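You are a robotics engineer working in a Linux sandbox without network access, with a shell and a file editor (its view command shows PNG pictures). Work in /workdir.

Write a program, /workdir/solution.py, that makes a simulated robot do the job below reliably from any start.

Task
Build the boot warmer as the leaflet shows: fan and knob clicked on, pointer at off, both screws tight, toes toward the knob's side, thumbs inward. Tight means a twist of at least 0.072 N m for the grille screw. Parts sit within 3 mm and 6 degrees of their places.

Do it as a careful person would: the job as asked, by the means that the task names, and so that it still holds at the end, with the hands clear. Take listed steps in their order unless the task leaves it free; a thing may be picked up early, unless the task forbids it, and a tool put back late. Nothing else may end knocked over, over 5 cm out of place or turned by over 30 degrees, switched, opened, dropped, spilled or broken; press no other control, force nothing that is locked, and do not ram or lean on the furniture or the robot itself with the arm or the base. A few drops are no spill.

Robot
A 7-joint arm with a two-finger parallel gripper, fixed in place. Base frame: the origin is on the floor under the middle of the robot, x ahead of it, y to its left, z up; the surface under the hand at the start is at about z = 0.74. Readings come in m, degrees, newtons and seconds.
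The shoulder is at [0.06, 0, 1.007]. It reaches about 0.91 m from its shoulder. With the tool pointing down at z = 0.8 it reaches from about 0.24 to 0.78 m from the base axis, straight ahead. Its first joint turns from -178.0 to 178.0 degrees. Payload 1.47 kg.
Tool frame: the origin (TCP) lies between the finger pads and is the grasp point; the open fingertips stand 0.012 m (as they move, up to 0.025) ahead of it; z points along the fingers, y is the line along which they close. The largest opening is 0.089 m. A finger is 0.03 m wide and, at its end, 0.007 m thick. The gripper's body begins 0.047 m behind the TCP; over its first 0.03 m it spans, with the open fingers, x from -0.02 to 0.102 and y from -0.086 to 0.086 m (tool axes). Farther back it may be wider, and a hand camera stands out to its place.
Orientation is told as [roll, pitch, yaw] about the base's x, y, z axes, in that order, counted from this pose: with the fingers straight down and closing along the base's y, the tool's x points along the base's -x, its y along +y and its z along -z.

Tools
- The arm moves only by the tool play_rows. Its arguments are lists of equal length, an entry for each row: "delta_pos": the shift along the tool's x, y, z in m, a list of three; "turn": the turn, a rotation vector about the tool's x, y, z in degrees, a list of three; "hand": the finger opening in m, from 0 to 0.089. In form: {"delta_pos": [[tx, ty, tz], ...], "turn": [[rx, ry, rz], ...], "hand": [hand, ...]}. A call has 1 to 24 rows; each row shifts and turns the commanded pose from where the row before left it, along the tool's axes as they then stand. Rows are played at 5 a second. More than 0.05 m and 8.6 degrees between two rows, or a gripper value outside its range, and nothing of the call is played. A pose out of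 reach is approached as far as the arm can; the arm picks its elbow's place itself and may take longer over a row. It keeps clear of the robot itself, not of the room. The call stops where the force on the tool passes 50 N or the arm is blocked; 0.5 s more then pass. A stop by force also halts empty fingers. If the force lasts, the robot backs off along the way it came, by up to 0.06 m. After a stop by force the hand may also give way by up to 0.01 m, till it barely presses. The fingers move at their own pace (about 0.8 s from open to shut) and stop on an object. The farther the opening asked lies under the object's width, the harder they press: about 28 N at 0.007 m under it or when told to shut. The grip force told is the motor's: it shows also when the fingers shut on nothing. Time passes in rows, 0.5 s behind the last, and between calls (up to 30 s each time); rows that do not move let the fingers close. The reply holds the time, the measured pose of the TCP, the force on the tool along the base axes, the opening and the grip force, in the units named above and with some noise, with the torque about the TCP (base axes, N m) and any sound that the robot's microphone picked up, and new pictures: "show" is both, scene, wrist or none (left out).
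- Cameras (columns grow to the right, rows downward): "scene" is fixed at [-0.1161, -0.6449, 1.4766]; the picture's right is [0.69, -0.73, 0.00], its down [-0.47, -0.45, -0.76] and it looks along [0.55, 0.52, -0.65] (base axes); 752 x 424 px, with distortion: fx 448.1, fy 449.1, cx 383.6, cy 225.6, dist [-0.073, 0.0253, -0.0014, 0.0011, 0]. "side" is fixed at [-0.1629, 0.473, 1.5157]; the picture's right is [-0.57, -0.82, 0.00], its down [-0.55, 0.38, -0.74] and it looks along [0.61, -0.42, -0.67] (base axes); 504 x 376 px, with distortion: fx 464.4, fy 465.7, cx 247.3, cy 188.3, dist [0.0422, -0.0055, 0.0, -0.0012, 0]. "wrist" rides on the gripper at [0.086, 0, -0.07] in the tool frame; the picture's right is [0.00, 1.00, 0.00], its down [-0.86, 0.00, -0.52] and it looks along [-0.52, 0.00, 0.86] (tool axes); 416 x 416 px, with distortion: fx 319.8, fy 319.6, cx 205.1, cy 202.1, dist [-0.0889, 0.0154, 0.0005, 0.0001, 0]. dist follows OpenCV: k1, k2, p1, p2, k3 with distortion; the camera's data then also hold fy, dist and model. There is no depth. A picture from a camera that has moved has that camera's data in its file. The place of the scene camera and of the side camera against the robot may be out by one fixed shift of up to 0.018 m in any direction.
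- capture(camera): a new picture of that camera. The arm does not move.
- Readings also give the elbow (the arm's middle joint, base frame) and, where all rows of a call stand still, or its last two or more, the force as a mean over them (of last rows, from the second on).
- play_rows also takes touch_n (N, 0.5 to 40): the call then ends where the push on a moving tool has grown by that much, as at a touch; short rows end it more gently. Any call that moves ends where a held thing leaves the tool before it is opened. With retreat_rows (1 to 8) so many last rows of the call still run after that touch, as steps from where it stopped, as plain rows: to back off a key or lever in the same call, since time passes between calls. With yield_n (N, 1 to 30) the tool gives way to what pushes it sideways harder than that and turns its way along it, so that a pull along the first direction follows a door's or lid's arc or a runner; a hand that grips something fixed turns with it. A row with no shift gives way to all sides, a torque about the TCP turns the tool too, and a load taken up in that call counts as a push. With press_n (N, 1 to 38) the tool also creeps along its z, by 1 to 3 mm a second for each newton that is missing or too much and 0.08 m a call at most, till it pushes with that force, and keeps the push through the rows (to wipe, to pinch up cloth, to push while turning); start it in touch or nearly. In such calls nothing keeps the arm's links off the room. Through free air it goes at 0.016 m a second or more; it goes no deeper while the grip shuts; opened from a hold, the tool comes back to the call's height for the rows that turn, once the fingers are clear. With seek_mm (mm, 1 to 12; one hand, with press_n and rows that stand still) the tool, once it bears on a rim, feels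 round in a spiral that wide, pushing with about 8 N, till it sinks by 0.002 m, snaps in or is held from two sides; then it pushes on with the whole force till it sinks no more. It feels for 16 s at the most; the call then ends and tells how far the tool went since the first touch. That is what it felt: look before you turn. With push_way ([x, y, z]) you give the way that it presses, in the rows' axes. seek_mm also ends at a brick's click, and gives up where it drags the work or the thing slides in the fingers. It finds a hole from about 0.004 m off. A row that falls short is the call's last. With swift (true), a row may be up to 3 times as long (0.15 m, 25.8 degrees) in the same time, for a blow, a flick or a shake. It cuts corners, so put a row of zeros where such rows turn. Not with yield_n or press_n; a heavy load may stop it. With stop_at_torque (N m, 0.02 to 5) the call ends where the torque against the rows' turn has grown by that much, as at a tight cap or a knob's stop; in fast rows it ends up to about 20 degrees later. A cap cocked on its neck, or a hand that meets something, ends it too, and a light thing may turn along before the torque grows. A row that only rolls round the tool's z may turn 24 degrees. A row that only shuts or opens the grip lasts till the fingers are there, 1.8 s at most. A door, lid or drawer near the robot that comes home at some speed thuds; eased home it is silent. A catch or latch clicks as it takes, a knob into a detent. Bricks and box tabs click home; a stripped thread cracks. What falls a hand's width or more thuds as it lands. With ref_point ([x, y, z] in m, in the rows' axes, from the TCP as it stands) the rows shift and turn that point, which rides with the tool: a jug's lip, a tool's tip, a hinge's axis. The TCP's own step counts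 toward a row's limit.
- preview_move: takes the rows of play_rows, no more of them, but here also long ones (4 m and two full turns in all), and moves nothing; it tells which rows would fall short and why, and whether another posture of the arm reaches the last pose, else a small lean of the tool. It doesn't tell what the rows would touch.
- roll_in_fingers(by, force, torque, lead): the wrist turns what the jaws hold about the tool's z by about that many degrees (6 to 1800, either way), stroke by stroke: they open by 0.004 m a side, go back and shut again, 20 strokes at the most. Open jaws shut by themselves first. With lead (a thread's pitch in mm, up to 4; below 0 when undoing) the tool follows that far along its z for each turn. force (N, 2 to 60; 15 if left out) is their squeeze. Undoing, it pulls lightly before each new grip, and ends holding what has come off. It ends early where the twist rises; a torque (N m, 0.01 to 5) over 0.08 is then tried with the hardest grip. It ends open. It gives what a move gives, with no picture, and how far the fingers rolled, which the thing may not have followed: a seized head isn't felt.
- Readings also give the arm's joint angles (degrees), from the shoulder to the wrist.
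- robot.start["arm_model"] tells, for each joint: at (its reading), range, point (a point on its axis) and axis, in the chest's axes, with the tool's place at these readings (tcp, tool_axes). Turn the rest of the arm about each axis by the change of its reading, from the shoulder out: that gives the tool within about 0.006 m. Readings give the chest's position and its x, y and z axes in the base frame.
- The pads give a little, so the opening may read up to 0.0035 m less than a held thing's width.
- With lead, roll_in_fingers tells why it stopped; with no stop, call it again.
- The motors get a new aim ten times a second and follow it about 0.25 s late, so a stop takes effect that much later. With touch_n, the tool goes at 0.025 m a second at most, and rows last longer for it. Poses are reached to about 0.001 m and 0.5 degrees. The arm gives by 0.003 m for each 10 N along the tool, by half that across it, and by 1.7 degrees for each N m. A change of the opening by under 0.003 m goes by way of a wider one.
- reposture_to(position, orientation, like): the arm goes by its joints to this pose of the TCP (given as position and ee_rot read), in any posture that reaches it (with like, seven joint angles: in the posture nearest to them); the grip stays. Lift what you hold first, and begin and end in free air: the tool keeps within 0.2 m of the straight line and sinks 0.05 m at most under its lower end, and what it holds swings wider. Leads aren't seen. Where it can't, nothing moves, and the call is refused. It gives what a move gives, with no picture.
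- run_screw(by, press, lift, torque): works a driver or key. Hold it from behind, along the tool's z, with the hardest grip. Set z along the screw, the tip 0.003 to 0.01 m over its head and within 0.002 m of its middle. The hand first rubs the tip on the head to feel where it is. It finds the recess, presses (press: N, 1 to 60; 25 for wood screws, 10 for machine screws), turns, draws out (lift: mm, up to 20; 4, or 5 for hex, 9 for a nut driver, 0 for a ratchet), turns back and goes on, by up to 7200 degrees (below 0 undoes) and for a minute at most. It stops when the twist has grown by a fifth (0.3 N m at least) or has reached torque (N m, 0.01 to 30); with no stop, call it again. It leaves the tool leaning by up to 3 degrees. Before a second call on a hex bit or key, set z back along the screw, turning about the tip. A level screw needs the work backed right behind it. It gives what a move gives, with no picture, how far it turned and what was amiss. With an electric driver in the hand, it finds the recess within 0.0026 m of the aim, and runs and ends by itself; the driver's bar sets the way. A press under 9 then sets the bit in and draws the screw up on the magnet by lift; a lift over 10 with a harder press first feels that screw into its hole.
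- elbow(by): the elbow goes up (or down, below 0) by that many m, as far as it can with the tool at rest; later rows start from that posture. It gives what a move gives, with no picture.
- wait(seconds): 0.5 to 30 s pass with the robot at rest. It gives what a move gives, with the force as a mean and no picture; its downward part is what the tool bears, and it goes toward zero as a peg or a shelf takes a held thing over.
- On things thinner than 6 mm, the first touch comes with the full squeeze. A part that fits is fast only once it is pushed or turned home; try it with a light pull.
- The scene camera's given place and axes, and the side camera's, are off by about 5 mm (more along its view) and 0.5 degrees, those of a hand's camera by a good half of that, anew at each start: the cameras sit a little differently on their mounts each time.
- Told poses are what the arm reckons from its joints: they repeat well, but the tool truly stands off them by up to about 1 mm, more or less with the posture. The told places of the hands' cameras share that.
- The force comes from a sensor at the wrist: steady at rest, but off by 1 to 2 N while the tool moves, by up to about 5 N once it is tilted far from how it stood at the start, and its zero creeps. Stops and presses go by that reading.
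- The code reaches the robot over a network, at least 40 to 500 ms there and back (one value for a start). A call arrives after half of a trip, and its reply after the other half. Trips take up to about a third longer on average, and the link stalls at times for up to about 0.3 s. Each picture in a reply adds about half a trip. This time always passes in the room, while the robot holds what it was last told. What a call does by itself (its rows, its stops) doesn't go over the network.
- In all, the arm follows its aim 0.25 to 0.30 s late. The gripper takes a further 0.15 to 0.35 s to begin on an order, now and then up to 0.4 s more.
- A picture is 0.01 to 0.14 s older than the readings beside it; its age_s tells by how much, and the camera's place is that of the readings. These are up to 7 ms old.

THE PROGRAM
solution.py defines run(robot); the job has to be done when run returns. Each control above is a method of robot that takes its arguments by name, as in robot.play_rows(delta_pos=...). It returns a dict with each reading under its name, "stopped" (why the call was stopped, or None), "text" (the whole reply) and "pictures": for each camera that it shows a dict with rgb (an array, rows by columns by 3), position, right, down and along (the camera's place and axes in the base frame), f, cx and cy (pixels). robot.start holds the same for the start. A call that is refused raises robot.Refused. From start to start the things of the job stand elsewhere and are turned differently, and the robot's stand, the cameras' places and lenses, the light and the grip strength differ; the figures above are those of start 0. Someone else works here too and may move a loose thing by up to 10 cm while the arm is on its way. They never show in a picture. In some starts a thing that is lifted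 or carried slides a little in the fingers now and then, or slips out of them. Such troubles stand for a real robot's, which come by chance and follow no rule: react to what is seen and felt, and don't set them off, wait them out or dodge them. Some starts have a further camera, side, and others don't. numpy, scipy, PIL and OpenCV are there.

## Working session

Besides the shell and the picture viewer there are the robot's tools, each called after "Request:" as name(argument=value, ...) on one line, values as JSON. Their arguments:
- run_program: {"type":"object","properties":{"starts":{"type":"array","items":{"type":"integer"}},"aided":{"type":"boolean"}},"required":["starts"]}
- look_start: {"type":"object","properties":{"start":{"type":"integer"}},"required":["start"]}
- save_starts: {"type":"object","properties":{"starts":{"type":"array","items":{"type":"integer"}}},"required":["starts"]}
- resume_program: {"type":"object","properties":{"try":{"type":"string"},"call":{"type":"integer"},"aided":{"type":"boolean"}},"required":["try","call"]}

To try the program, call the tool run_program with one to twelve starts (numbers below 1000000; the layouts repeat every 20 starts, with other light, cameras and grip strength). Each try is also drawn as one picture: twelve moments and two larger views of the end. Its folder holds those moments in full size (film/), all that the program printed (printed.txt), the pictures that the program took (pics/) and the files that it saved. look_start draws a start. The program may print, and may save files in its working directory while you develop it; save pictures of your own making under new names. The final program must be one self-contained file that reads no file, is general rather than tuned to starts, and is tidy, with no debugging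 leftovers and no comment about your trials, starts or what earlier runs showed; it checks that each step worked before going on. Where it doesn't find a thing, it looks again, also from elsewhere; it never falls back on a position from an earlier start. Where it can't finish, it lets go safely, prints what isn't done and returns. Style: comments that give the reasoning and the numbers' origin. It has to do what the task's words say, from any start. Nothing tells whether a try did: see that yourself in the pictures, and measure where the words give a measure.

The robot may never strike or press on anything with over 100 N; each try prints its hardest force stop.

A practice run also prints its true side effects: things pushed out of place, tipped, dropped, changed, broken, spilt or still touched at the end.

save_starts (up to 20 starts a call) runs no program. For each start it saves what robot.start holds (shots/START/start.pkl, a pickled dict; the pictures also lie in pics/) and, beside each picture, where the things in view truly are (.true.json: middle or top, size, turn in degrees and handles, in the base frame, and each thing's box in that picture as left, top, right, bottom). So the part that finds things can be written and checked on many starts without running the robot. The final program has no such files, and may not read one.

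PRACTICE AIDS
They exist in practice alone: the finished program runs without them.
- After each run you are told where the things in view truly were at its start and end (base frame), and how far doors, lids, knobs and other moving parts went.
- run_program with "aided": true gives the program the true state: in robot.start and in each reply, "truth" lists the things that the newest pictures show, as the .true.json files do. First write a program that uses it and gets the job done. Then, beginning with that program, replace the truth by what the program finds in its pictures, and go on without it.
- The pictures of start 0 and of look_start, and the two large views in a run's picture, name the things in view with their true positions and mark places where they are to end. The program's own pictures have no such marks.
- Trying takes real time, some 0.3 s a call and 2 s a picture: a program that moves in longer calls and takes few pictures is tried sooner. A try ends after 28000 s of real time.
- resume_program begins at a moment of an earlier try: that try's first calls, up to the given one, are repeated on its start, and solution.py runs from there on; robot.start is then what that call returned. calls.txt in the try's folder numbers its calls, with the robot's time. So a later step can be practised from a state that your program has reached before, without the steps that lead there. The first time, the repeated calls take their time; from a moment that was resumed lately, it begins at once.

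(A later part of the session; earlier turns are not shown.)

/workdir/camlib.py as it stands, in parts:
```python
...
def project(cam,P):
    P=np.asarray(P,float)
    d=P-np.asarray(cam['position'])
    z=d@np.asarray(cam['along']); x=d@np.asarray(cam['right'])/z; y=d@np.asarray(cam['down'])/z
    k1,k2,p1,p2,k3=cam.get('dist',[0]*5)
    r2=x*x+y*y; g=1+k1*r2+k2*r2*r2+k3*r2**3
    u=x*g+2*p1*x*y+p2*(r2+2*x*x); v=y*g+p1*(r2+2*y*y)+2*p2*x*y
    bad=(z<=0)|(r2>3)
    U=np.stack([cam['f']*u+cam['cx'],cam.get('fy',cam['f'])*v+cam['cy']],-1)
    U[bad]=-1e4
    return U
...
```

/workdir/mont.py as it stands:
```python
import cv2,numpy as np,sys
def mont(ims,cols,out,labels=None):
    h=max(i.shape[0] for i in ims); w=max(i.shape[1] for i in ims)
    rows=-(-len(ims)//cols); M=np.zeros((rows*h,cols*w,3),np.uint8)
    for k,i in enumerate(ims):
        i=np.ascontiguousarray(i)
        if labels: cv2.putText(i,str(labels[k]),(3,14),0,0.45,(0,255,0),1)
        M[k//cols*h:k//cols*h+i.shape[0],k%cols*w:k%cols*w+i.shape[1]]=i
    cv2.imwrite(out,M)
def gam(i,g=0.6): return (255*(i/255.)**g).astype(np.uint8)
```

View /workdir/v/a.png

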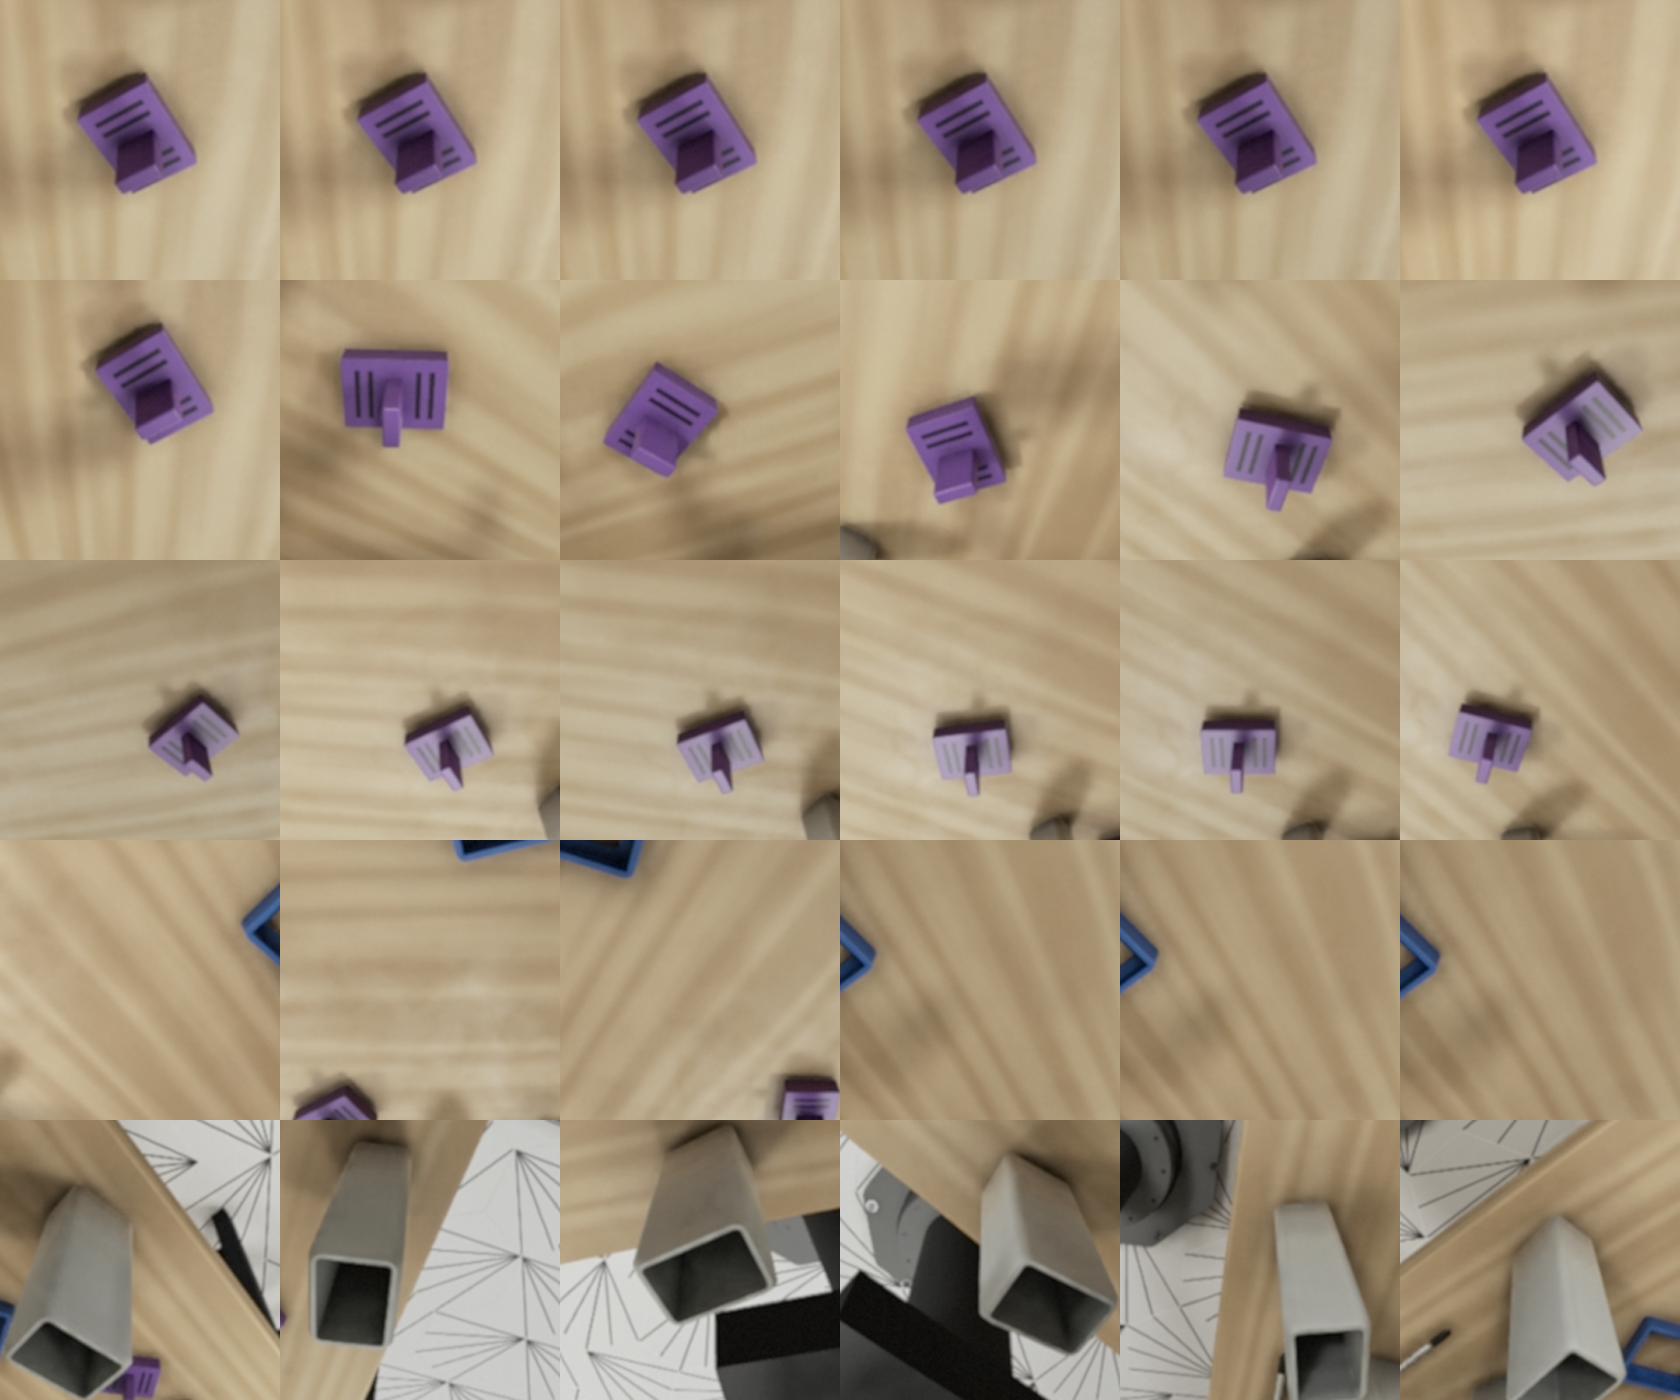

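```bash
cd /workdir; python3 -c "
import pickle,glob
seen={}
for f in sorted(glob.glob('runs/00[45]_start0/*.pkl')):
    o=pickle.load(open(f,'rb'))
    for t in o['truth']:
        if t['name'] not in seen: seen[t['name']]=1; print(f,len(o['truth']),t)
print(pickle.load(open('runs/004_start0/base2.pkl','rb'))['truth'][:30].__len__())
"; grep -n "" runs/005_start0/calls.txt | tail -2
```

```text
runs/004_start0/base0.pkl 16 {'name': 'filter pad', 'centre': [0.338, -0.38, 0.748], 'size': [0.058, 0.058, 0.016], 'yaw': 76.0, 'tilt': 0, 'foot_top_z': [0.74, 0.756]}
runs/004_start0/base0.pkl 16 {'name': 'fan grille', 'centre': [0.382, -0.262, 0.752], 'size': [0.066, 0.108, 0.025], 'yaw': -107.0, 'tilt': 0, 'foot_top_z': [0.74, 0.765]}
runs/004_start0/base0.pkl 16 {'name': 'scent pod', 'centre': [0.359, 0.294, 0.758], 'size': [0.04, 0.03, 0.036], 'yaw': 134.0, 'tilt': 0, 'foot_top_z': [0.74, 0.776]}
runs/004_start0/base0.pkl 16 {'name': 'boot tube', 'centre': [0.306, 0.187, 0.795], 'size': [0.04, 0.03, 0.11], 'yaw': 103.0, 'tilt': 0, 'foot_top_z': [0.74, 0.85]}
runs/004_start0/base0.pkl 16 {'name': 'drip collar', 'centre': [0.575, 0.331, 0.746], 'size': [0.058, 0.05, 0.012], 'yaw': -77.0, 'tilt': 0, 'foot_top_z': [0.74, 0.752]}
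runs/004_start0/base0.pkl 16 {'name': 'boot nozzle', 'centre': [0.563, 0.184, 0.77], 'size': [0.047, 0.072, 0.06], 'yaw': -45.0, 'tilt': 0, 'foot_top_z': [0.74, 0.8]}
runs/004_start0/base0.pkl 16 {'name': 'glove tube', 'centre': [0.353, 0.351, 0.772], 'size': [0.025, 0.019, 0.065], 'yaw': 153.0, 'tilt': 0, 'foot_top_z': [0.74, 0.805]}
runs/004_start0/base0.pkl 16 {'name': 'glove nozzle', 'centre': [0.511, -0.255, 0.775], 'size': [0.053, 0.026, 0.07], 'yaw': 150.0, 'tilt': 0, 'foot_top_z': [0.74, 0.81]}
runs/004_start0/base0.pkl 16 {'name': 'fan wheel', 'centre': [0.435, -0.505, 0.752], 'size': [0.049, 0.046, 0.024], 'yaw': 93.0, 'tilt': 0, 'foot_top_z': [0.74, 0.764]}
runs/004_start0/base0.pkl 16 {'name': 'grille screw', 'centre': [0.595, -0.372, 0.75], 'size': [0.009, 0.009, 0.02], 'yaw': -135.0, 'tilt': 0, 'foot_top_z': [0.74, 0.76]}
16
347:347 357.2 s wait
348:348 357.4 s capture
```

```bash
cd /workdir; cat > devlib.py <<'E'
import numpy as np, cv2, pickle, time
from scipy.spatial.transform import Rotation as Rot
R0=np.diag([-1.,1.,-1.])
def rpy2R(rpy): return Rot.from_euler('xyz',rpy,degrees=True).as_matrix()@R0
def R2rpy(R): return Rot.from_matrix(R@R0.T).as_euler('xyz',degrees=True)
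def rodr(v): return cv2.Rodrigues(np.asarray(v,float))[0]
def rlog(R): return Rot.from_matrix(R).as_rotvec()
def wrap(a,p=360): return (a+p/2)%p-p/2
class Kin:
    def __init__(s,start):
        m=start['arm_model']; c=np.array(start['chest position']); A=np.array(start['chest axes']).T
        s.at=np.array(m['at']); s.lim=np.array(m['range']); s.pt=np.array(m['point'])@A.T+c; s.ax=np.array(m['axis'])@A.T
        s.ax/=np.linalg.norm(s.ax,axis=1,keepdims=True)
        s.p=A@m['tcp']+c; s.R=Rot.from_matrix(A@np.array(m['tool_axes']).T).as_matrix()
    def fk(s,q):
        R=np.eye(3); t=np.zeros(3); P=[];A=[]
        for i in range(7):
            P.append(R@s.pt[i]+t); A.append(R@s.ax[i])
            Q=rodr(s.ax[i]*np.radians(q[i]-s.at[i])); t=t+R@(s.pt[i]-Q@s.pt[i]); R=R@Q
        return R@s.p+t,R@s.R,np.array(P),np.array(A)
    def ik(s,p,R):
        az=np.degrees(np.arctan2(p[1],p[0]-0.06)); yaw=np.degrees(np.arctan2(-R[0,1],R[1,1]))
        q=np.array([az,0,0,105,0,75,wrap(az-yaw+180)]); free=[0,1,3,4,5,6]
        for it in range(60):
            a,B,P,A=s.fk(q); e=np.r_[p-a,0.3*rlog(R@B.T)]
            if np.linalg.norm(e)<1e-5: q[6]=wrap(q[6]); return q
            J=np.vstack([np.cross(A,a-P).T,0.3*A.T])[:,free]
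            d=J.T@np.linalg.solve(J@J.T+1e-4*np.eye(6),e)
            q[free]+=np.degrees(d)*min(1,0.4/np.abs(d).max())
        return None
class Arm:
    def __init__(s,robot):
        s.r=robot; s.last=robot.start; s.sync(); s.hand=min(0.089,robot.start['opening']); s.kin=Kin(robot.start)
    def sync(s):
        s.p=np.array(s.last['position']); s.R=rpy2R(s.last['ee_rot'])
    def show(s,tag=''):
        o=s.last; print(tag,'t',o['clock'],'p',o['position'],o['ee_rot'],'F',o['force'],'T',o['torque'],'op',o['opening'],o['gripper_force'],'|',[l for l in o['text'].split('\n') if l.split(':')[0] not in ('clock','position','ee_rot','force','torque','opening','gripper_force','joint angles','elbow','chest position','chest axes',"joints allow a turn about the tool's z of")])
    def go(s,p=None,R=None,hand=None,step=0.045,ang=8,still=0,**kw):
        p=s.p if p is None else np.array(p,float); R=s.R if R is None else R
        if hand is not None: s.hand=hand
        rv=rlog(s.R.T@R)
        n=int(max(1,np.ceil(np.linalg.norm(p-s.p)/step),np.ceil(np.degrees(np.linalg.norm(rv))/ang)))
        d=(p-s.p)/n; Rc=s.R; rows=[]
        for i in range(n):
            rows.append(((Rc.T@d).tolist(),np.degrees(rv/n).tolist())); Rc=Rc@rodr(rv/n)
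        rows+=[([0,0,0],[0,0,0])]*still
        for i in range(0,len(rows),24):
            c=rows[i:i+24]
            s.last=s.r.play_rows(delta_pos=[a for a,b in c],turn=[b for a,b in c],hand=[s.hand]*len(c),**kw)
            if s.last['stopped']: s.sync(); return s.last
        s.p,s.R=p,R
        if np.linalg.norm(s.p-s.last['position'])>0.012 or kw.get('press_n'): 
            if not kw.get('press_n'): s.show('OFF')
            s.sync()
        return s.last
    def repost(s,p,R):
        q=s.kin.ik(np.array(p,float),R)
        q[6]=np.clip(q[6],-174,174)
        s.last=s.r.reposture_to(position=list(map(float,p)),orientation=R2rpy(R).tolist(),like=q.tolist()); s.p,s.R=np.array(p,float),R
        return q
    def hop(s,p,R,z=0.94):
        if s.p[2]<z-0.002: s.go([s.p[0],s.p[1],z])
        s.repost([p[0],p[1],max(z,p[2])],R)
        if p[2]<z: s.go(p,still=2)
    def snap(s,name,cam='wrist'):
        o=s.r.capture(camera=cam); c=o['pictures'][cam]; o['arm']={k:v for k,v in s.last.items() if k!='pictures'}
        pickle.dump(o,open(f'{name}.pkl','wb')); cv2.imwrite(f'{name}.png',c['rgb'][...,::-1]); return c
CAMP=np.array([0.086,0,-0.07]); CAMA=np.array([-0.517,0,0.856])
def view(target,dist,rpy):
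    R=rpy2R(rpy); return np.array(target)-R@(CAMP+dist*CAMA),R
E
cat > solution.py <<'E'
import sys; sys.path.insert(0,'/workdir')
from devlib import *
def run(robot):
    a=Arm(robot)
    T=dict(collar=(0.575,0.331,0.746,0.18,0),boot=(0.563,0.184,0.77,0.2,0),gtube=(0.6,0.26,0.79,0.18,0),
      pock=(0.54,-0.03,0.78,0.17,0),shaft=(0.47,-0.03,0.79,0.16,0),sock=(0.57,-0.15,0.78,0.17,10),gsock=(0.48,-0.15,0.78,0.17,10),bootlow=(0.563,0.184,0.77,0.3,-25),glovelow=(0.511,-0.255,0.775,0.22,-28),grillelow=(0.382,-0.262,0.752,0.2,-28),fanlow=(0.435,-0.505,0.752,0.2,-28),podlow=(0.397,0.423,0.755,0.24,-25))
    for k,t in T.items():
        d,pit=t[3:]; t=t[:3]
        az=np.degrees(np.arctan2(t[1],t[0]-0.06))
        for i,y in enumerate([az+30,az+110,az+250,az+330] if k not in('boot','bootlow') else [45,135,-45,-135]):
            p,R=view(t,d,[0,pit,y])
            if a.kin.ik(p,R) is None or a.kin.ik(np.r_[p[:2],0.92],R) is None: print(k,i,'no ik'); continue
            if k=='shaft' and i!=0 and i!=1: continue
            t0=a.last['clock']
            try: a.hop(p,R,0.92)
            except robot.Refused as e: print(k,i,e); continue
            a.snap(f'{k}{i}'); o=a.last
            print(k,i,round(o['clock']-t0,1),np.round(1000*(p-o['position']),1),np.degrees(rlog(R.T@rpy2R(o['ee_rot']))).round(2),o['joint angles'],o['stopped'])
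    # the gripper, before the scene camera
    c=robot.start['pictures']['scene']
    P=c['position']+0.42*c['along']+0.07*c['down']
    a.go([a.p[0],a.p[1],1.05])
    z=c['down']
    for i,(x,h) in enumerate([(-c['along'],0.089),(-c['along'],0.045),(-c['along'],0.008),(c['right'],0.008),(c['along'],0.008)]):
        R=np.stack([x,np.cross(z,x),z],1); R=Rot.from_matrix(R).as_matrix()
        try:
            a.last=robot.reposture_to(position=P.tolist(),orientation=R2rpy(R).tolist()); a.sync(); a.go(hand=h,still=4); a.show('grip'); a.snap(f'grip{i}','scene'); a.snap(f'gripw{i}')
        except robot.Refused as e: print(e)
E
```

```text
(no output)
```

Request:
run_program(starts=[0])

```text
start 0: the program ran to its end; ended at 290 s after 192 calls; force stops 0; side effects: none; picture: runs/006_start0/film.png
truly, at the start (base frame, m): filter pad middle [0.338, -0.38, 0.748], turned 76.0 degrees; fan grille middle [0.382, -0.262, 0.752], turned -107.0 degrees; scent pod middle [0.359, 0.294, 0.758], turned 134.0 degrees; boot tube middle [0.306, 0.187, 0.795], turned 103.0 degrees; drip collar middle [0.575, 0.331, 0.746], turned -77.0 degrees; boot nozzle middle [0.563, 0.184, 0.77], turned -45.0 degrees; glove tube middle [0.353, 0.351, 0.772], turned 153.0 degrees; glove nozzle middle [0.511, -0.255, 0.775], turned 150.0 degrees; scent pod middle [0.397, 0.423, 0.758], turned 121.0 degrees; boot tube middle [0.382, 0.086, 0.795], turned -9.0 degrees; drip collar middle [0.419, 0.2, 0.746], turned 31.0 degrees; boot nozzle middle [0.678, 0.398, 0.77], turned -114.0 degrees; glove tube middle [0.6, 0.26, 0.772], turned -13.0 degrees; glove nozzle middle [0.723, -0.33, 0.775], turned -73.0 degrees; fan wheel middle [0.435, -0.505, 0.752], turned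 93.0 degrees; grille screw middle [0.595, -0.372, 0.75], turned -135.0 degrees
truly, at the end (base frame, m): filter pad middle [0.338, -0.38, 0.748], turned 76.0 degrees; fan grille middle [0.382, -0.262, 0.752], turned -107.0 degrees; scent pod middle [0.359, 0.294, 0.758], turned 134.0 degrees; boot tube middle [0.306, 0.187, 0.795], turned 103.0 degrees; drip collar middle [0.575, 0.331, 0.746], turned -77.0 degrees; boot nozzle middle [0.563, 0.184, 0.77], turned -45.0 degrees; glove tube middle [0.353, 0.351, 0.772], turned 153.0 degrees; glove nozzle middle [0.511, -0.255, 0.775], turned 150.0 degrees; scent pod middle [0.397, 0.423, 0.758], turned 121.0 degrees; boot tube middle [0.382, 0.086, 0.795], turned -9.0 degrees; drip collar middle [0.419, 0.2, 0.746], turned 31.0 degrees; boot nozzle middle [0.678, 0.398, 0.77], turned -114.0 degrees; glove tube middle [0.6, 0.26, 0.772], turned -13.0 degrees; glove nozzle middle [0.723, -0.33, 0.775], turned -73.0 degrees; fan wheel middle [0.435, -0.505, 0.752], turned 93.0 degrees; grille screw middle [0.595, -0.372, 0.75], turned -135.0 degrees
ow 0 8.7 [ 0.7  0.1 -0. ] [ 0.12 -0.   -0.18] [6.2, -17.7, 1.8, 151.8, 32.3, 29.3, 116.8] None
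bootlow 1 5.0 [0.5 0.2 0.2] [-0.06  0.1   0.09] [0.4, 47.9, 0.7, 56.1, 17.1, 93.7, 44.5] None
bootlow 2 5.4 [ 0.3  0.4 -0.3] [ 0.1  0.  -0. ] [42.9, 8.3, 2.1, 118.9, -30.7, 57.0, -72.1] None
bootlow 3 no ik
glovelow 0 6.9 [ 0.5 -0.1  0.6] [-0.14  0.   -0.07] [-33.4, -3.6, -3.4, 146.0, 49.2, 22.0, 98.8] None
glovelow 1 4.7 [ 0.1 -0.   0.1] [-0.05  0.2   0.1 ] [-46.5, 34.2, 0.2, 86.8, 22.3, 77.5, 44.8] None
glovelow 2 5.3 [-0.2  0.1  0. ] [0.11 0.1  0.01] [-12.7, 34.4, 0.1, 86.5, -22.5, 77.8, -44.6] None
glovelow 3 4.9 [ 0.3 -0.   0.2] [0.05 0.2  0.1 ] [-23.5, -3.7, 1.2, 146.1, -48.8, 21.9, -99.4] None
grillelow 0 7.8 [ 0.  -0.   0.2] [ 0.14  0.1  -0.12] [-37.1, -14.0, -7.5, 162.4, 60.3, 16.1, 87.9] None
grillelow 1 4.9 [-0.2 -0.3 -0.4] [-0.16  0.   -0.12] [-53.9, 18.0, -3.2, 117.4, 25.0, 65.2, 37.0] None
grillelow 2 5.3 [0.4 0.2 0.1] [0.08 0.   0.15] [-19.9, 18.0, -1.5, 117.6, -23.8, 64.5, -37.9] None
grillelow 3 4.9 [ 0.2 -0.1  0.4] [-0.07  0.1   0.06] [-39.6, -13.9, 5.8, 162.4, -61.0, 16.4, -87.5] None
fanlow 0 8.0 [ 0.5 -0.2 -0. ] [-0.15  0.   -0.09] [-62.1, 20.4, 4.3, 121.5, 45.0, 20.4, 104.8] None
fanlow 1 no ik
fanlow 2 no ik
fanlow 3 8.1 [ 0.2 -0.4  0.3] [-0.1 -0.1 -0. ] [-44.1, 20.4, -5.1, 121.7, -44.6, 19.9, -105.1] None
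podlow 0 8.0 [ 0.6  0.3 -0. ] [-0.06 -0.2  -0.13] [43.4, -0.5, 0.2, 142.7, 42.2, 23.0, 104.8] None
podlow 1 4.8 [ 0.1  0.3 -0.2] [-0.13 -0.    0.14] [34.8, 38.8, 0.4, 79.5, 20.1, 77.9, 46.8] None
podlow 2 5.4 [ 0.2 -0.5  0.1] [ 0.27 -0.1   0.14] [66.2, 39.2, 2.3, 79.0, -21.5, 78.6, -45.6] None
podlow 3 4.9 [0.6 0.5 0.6] [-0.23  0.1   0.14] [57.7, -0.4, 1.5, 142.9, -41.6, 22.6, -105.5] None
grip t 273.9 p [0.0828, -0.4559, 1.1508] [-0.1, 40.5, 43.7] F [-0.1, 0.3, 0.0] T [-0.03, -0.01, 0.03] op 0.0888 0.1 | ['mean force: [-0.19, 0.03, 0.04]']
grip t 277.3 p [0.083, -0.4559, 1.1507] [-0.1, 40.5, 43.3] F [-0.6, 0.3, 0.6] T [0.01, -0.11, 0.07] op 0.0453 0.1 | ['mean force: [-0.18, 0.18, 0.36]']
grip t 280.8 p [0.083, -0.4559, 1.1507] [-0.1, 40.5, 43.3] F [-0.3, 0.7, 0.2] T [-0.06, -0.06, 0.08] op 0.0085 0.0 | ['mean force: [-0.5, 0.4, 0.26]']
grip t 285.0 p [0.0828, -0.4564, 1.1504] [40.4, -0.1, 133.6] F [-0.6, 0.2, 0.2] T [0.01, -0.08, 0.06] op 0.0085 0.1 | ['mean force: [-0.5, 0.27, 0.23]']
grip t 289.5 p [0.0829, -0.4562, 1.1507] [0.3, -40.3, -136.7] F [0.1, 0.2, 0.2] T [0.0, -0.01, 0.01] op 0.0085 0.1 | ['mean force: [-0.13, 0.47, 0.22]']
```

```bash
cd /workdir; cut -c1-170 runs/006_start0/printed.txt | head -30; python3 -c "
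from mont import *
import os
d='runs/006_start0/'
def L(k,i,h=100,g=0.7):
    f=d+f'{k}{i}.png'
    if not os.path.exists(f): return np.zeros((280,280,3),np.uint8)
    return cv2.resize(gam(cv2.imread(f),g)[202-h:202+h,205-h:205+h],(280,280),interpolation=cv2.INTER_CUBIC)
mont([L(k,i,h,g) for k,h,g in [('collar',80,.7),('boot',90,.8),('gtube',70,.8),('pock',110,.45),('shaft',70,.45),('sock',70,.45),('gsock',60,.45),('bootlow',60,.8),('glovelow',70,.8)] for i in range(4)],6,'v/a.png')
"
```

```text
collar 0 8.3 [-0.2 -0.1  0.4] [-0.    0.1   0.23] [32.8, 34.6, -0.5, 91.9, 0.3, 53.6, 149.7] None
collar 1 5.2 [ 0.1 -0.1  0.2] [-0.    0.1   0.13] [31.4, 36.0, 0.9, 89.6, -0.8, 54.4, 70.0] None
collar 2 6.2 [-0.1  0.1  0.2] [-0.    0.1   0.03] [32.0, 36.1, 1.6, 89.5, -1.1, 54.4, -68.7] None
collar 3 5.2 [-0.4 -0.   0.5] [-0.1   0.2   0.03] [31.7, 34.6, 1.6, 92.0, -1.0, 53.5, -149.1] None
boot 0 9.5 [-0.2 -0.5  0. ] [ 0.1 -0.  -0.1] [21.1, 15.7, -1.8, 113.6, 0.4, 50.7, 153.9] None
boot 1 5.3 [ 0.2 -0.2 -0.1] [0.  0.  0.2] [18.0, 19.7, 0.5, 107.8, -0.2, 52.5, 63.8] None
boot 2 6.9 [0.3 0.2 0. ] [-0.   0.1  0.1] [20.6, 17.1, 1.2, 111.6, -0.4, 51.3, -112.9] None
boot 3 5.2 [ 0.6  0.3 -0.1] [ 0.1 -0.1 -0.1] [21.7, 21.2, -1.0, 105.6, 0.5, 53.4, -24.6] None
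gtube 0 6.9 [ 0.1  0.3 -0.1] [-0.1  -0.    0.11] [27.5, 28.6, -2.7, 93.8, 1.6, 57.6, 148.7] None
gtube 1 5.0 [0.3 0.3 0.2] [-0.2  -0.1   0.21] [25.1, 30.4, 0.0, 90.9, 0.1, 58.8, 69.5] None
gtube 2 6.2 [-0.   0.1  0.3] [-0.    0.1   0.21] [26.6, 30.3, -0.4, 91.2, 0.3, 58.5, -69.4] None
gtube 3 5.2 [ 0.1 -0.3  0.1] [-0.1   0.1   0.01] [24.7, 28.7, 1.6, 93.7, -0.8, 57.6, -149.2] None
pock 0 9.3 [0.3 0.1 0.2] [-0.    0.1   0.22] [-2.8, 10.3, -0.8, 123.9, 0.1, 45.8, 150.0] None
pock 1 5.1 [-0.1  0.2 -0.1] [-0.1  -0.    0.12] [-5.1, 10.7, 1.4, 123.4, -0.4, 46.0, 70.3] None
pock 2 6.2 [ 0.4 -0.1  0.1] [-0.1   0.1   0.02] [-2.7, 10.5, -0.7, 123.7, 0.3, 45.6, -70.0] None
pock 3 5.0 [-0.1  0.3 -0.2] [-0.1  -0.    0.22] [-6.0, 10.3, 2.6, 124.0, -0.5, 45.7, -149.4] None
shaft 0 9.3 [ 0.3  0.1 -0.4] [ 0.   -0.1   0.02] [-9.3, -1.2, 5.2, 138.1, 0.3, 43.0, 150.0] None
shaft 1 5.1 [ 0.2  0.4 -0.1] [ 0.   -0.2   0.22] [-4.2, -1.7, 0.3, 138.7, 0.3, 43.1, 70.3] None
sock 0 5.1 [ 0.  -0.7  0.5] [-0.08  0.   -0.09] [-12.3, 27.0, -2.0, 98.3, -4.1, 63.6, 154.2] None
sock 1 5.1 [-0.4 -0.3 -0.1] [-0.08  0.   -0.09] [-12.4, 17.2, 0.3, 115.4, -13.7, 45.6, 83.7] None
sock 2 6.6 [0.3 0.  0.2] [ 0.08 -0.1   0.11] [-20.9, 17.1, 0.3, 115.7, 13.4, 45.4, -83.4] None
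sock 3 5.0 [ 0.3 -0.6  0.4] [0.08 0.1  0.11] [-20.6, 27.1, 2.3, 98.2, 4.0, 63.8, -154.1] None
gsock 0 9.4 [-0.3 -0.3  0. ] [0.07 0.   0.14] [-14.2, 12.2, -2.8, 120.0, -4.8, 56.8, 155.7] None
gsock 1 4.9 [0.1 0.6 0.3] [-0.14  0.1   0.24] [-13.1, 3.0, -1.8, 134.5, -14.8, 40.9, 86.1] None
gsock 2 6.8 [-0.1 -0.2  0.2] [-0.21  0.2   0.05] [-23.0, 2.8, -1.5, 134.8, 15.2, 40.6, -86.2] None
gsock 3 4.8 [ 0.4 -0.4  0.1] [-0.01 -0.    0.05] [-21.7, 12.1, -0.6, 120.2, 5.6, 56.8, -156.1] None
bootlow 0 8.7 [ 0.7  0.1 -0. ] [ 0.12 -0.   -0.18] [6.2, -17.7, 1.8, 151.8, 32.3, 29.3, 116.8] None
bootlow 1 5.0 [0.5 0.2 0.2] [-0.06  0.1   0.09] [0.4, 47.9, 0.7, 56.1, 17.1, 93.7, 44.5] None
bootlow 2 5.4 [ 0.3  0.4 -0.3] [ 0.1  0.  -0. ] [42.9, 8.3, 2.1, 118.9, -30.7, 57.0, -72.1] None
bootlow 3 no ik
```

View /workdir/v/a.png

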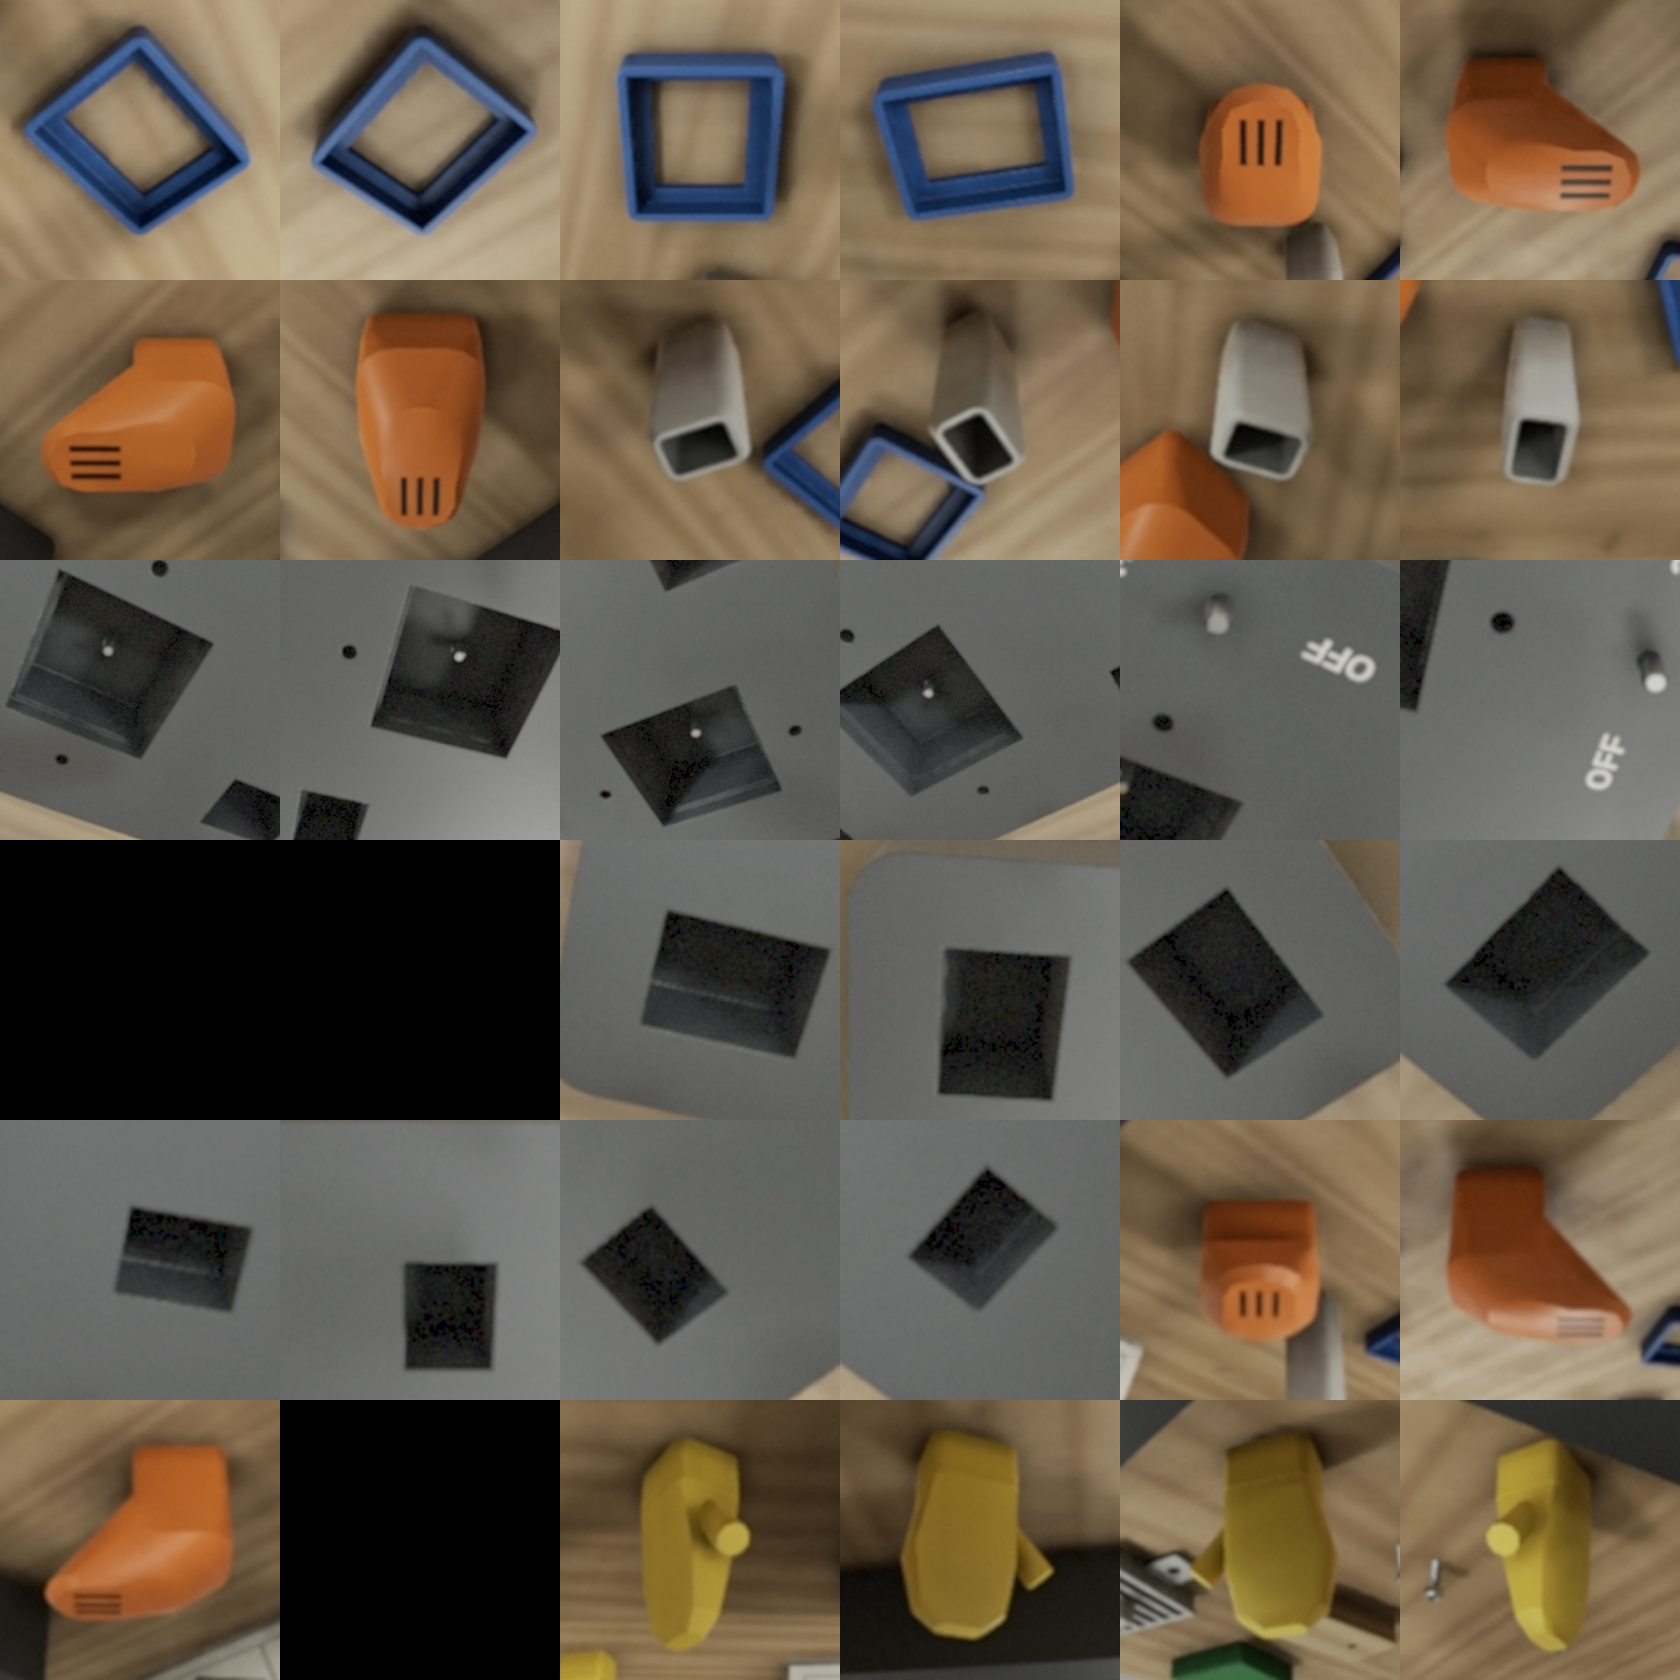

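```bash
cd /workdir; cat > ov.py <<'E'
import pickle,cv2,numpy as np
from camlib import *
from mont import *
def planeview(cam,O,ex,ey,x0,x1,y0,y1,res,g=0.7,grid=0.01):
    "picture of the plane O+x*ex+y*ey (x to the right, y up), with a grid"
    X,Y=np.meshgrid(np.arange(x0,x1,res),np.arange(y1,y0,-res))
    U=project(cam,np.asarray(O)+X[...,None]*np.asarray(ex)+Y[...,None]*np.asarray(ey)).astype(np.float32)
    im=gam(cv2.remap(cam['rgb'],U[...,0],U[...,1],cv2.INTER_CUBIC),g)[...,::-1].copy()
    if grid:
        o=im.copy()
        for k in range(int(np.ceil(x0/grid)),int(x1/grid)+1):
            u=int(round((k*grid-x0)/res)); cv2.line(o,(u,0),(u,9999),(0,0,255) if k==0 else (255,200,0) if k%5 else (255,0,0),1)
        for k in range(int(np.ceil(y0/grid)),int(y1/grid)+1):
            v=int(round((y1-k*grid)/res)); cv2.line(o,(0,v),(9999,v),(0,0,255) if k==0 else (255,200,0) if k%5 else (255,0,0),1)
        im=cv2.addWeighted(im,0.7,o,0.3,0)
    return im
def ld(f,c='wrist'): return pickle.load(open(f,'rb'))['pictures'][c]
E
python3 -c "
from ov import *
from devlib import *
ims=[]
for i in range(5):
    o=pickle.load(open(f'runs/006_start0/grip{i}.pkl','rb')); R=rpy2R(o['arm']['ee_rot']); p=np.array(o['arm']['position'])
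    if i==4: continue
    ex=R[:,1] if i!=3 else R[:,0]
    ims.append(planeview(o['pictures']['scene'],p,ex,-R[:,2],-0.1,0.13,-0.04,0.24,0.0005,0.6))
mont(ims,4,'v/b.png')
"
```

```text
(no output)
```

View /workdir/v/b.png

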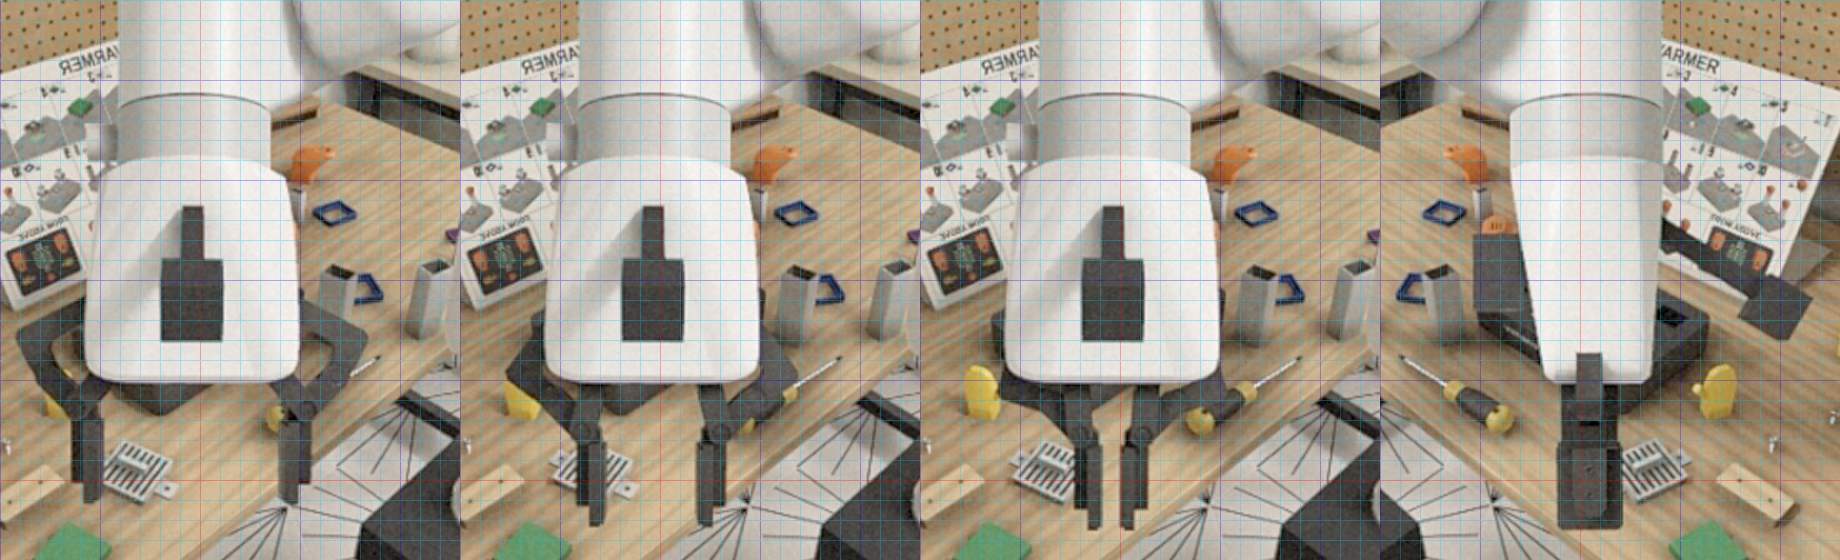

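```bash
cd /workdir; python3 -c "
from ov import *
ims=[]
for f in ['004_start0/base2','004_start0/base1']:
    c=ld(f'runs/{f}.pkl')
    ims.append(planeview(c,[0.53,-0.03,0.79],[0,-1,0],[1,0,0],-0.17,0.17,-0.12,0.12,0.0004,0.5))
mont(ims,2,'v/b.png')
"
```

```text
(no output)
```

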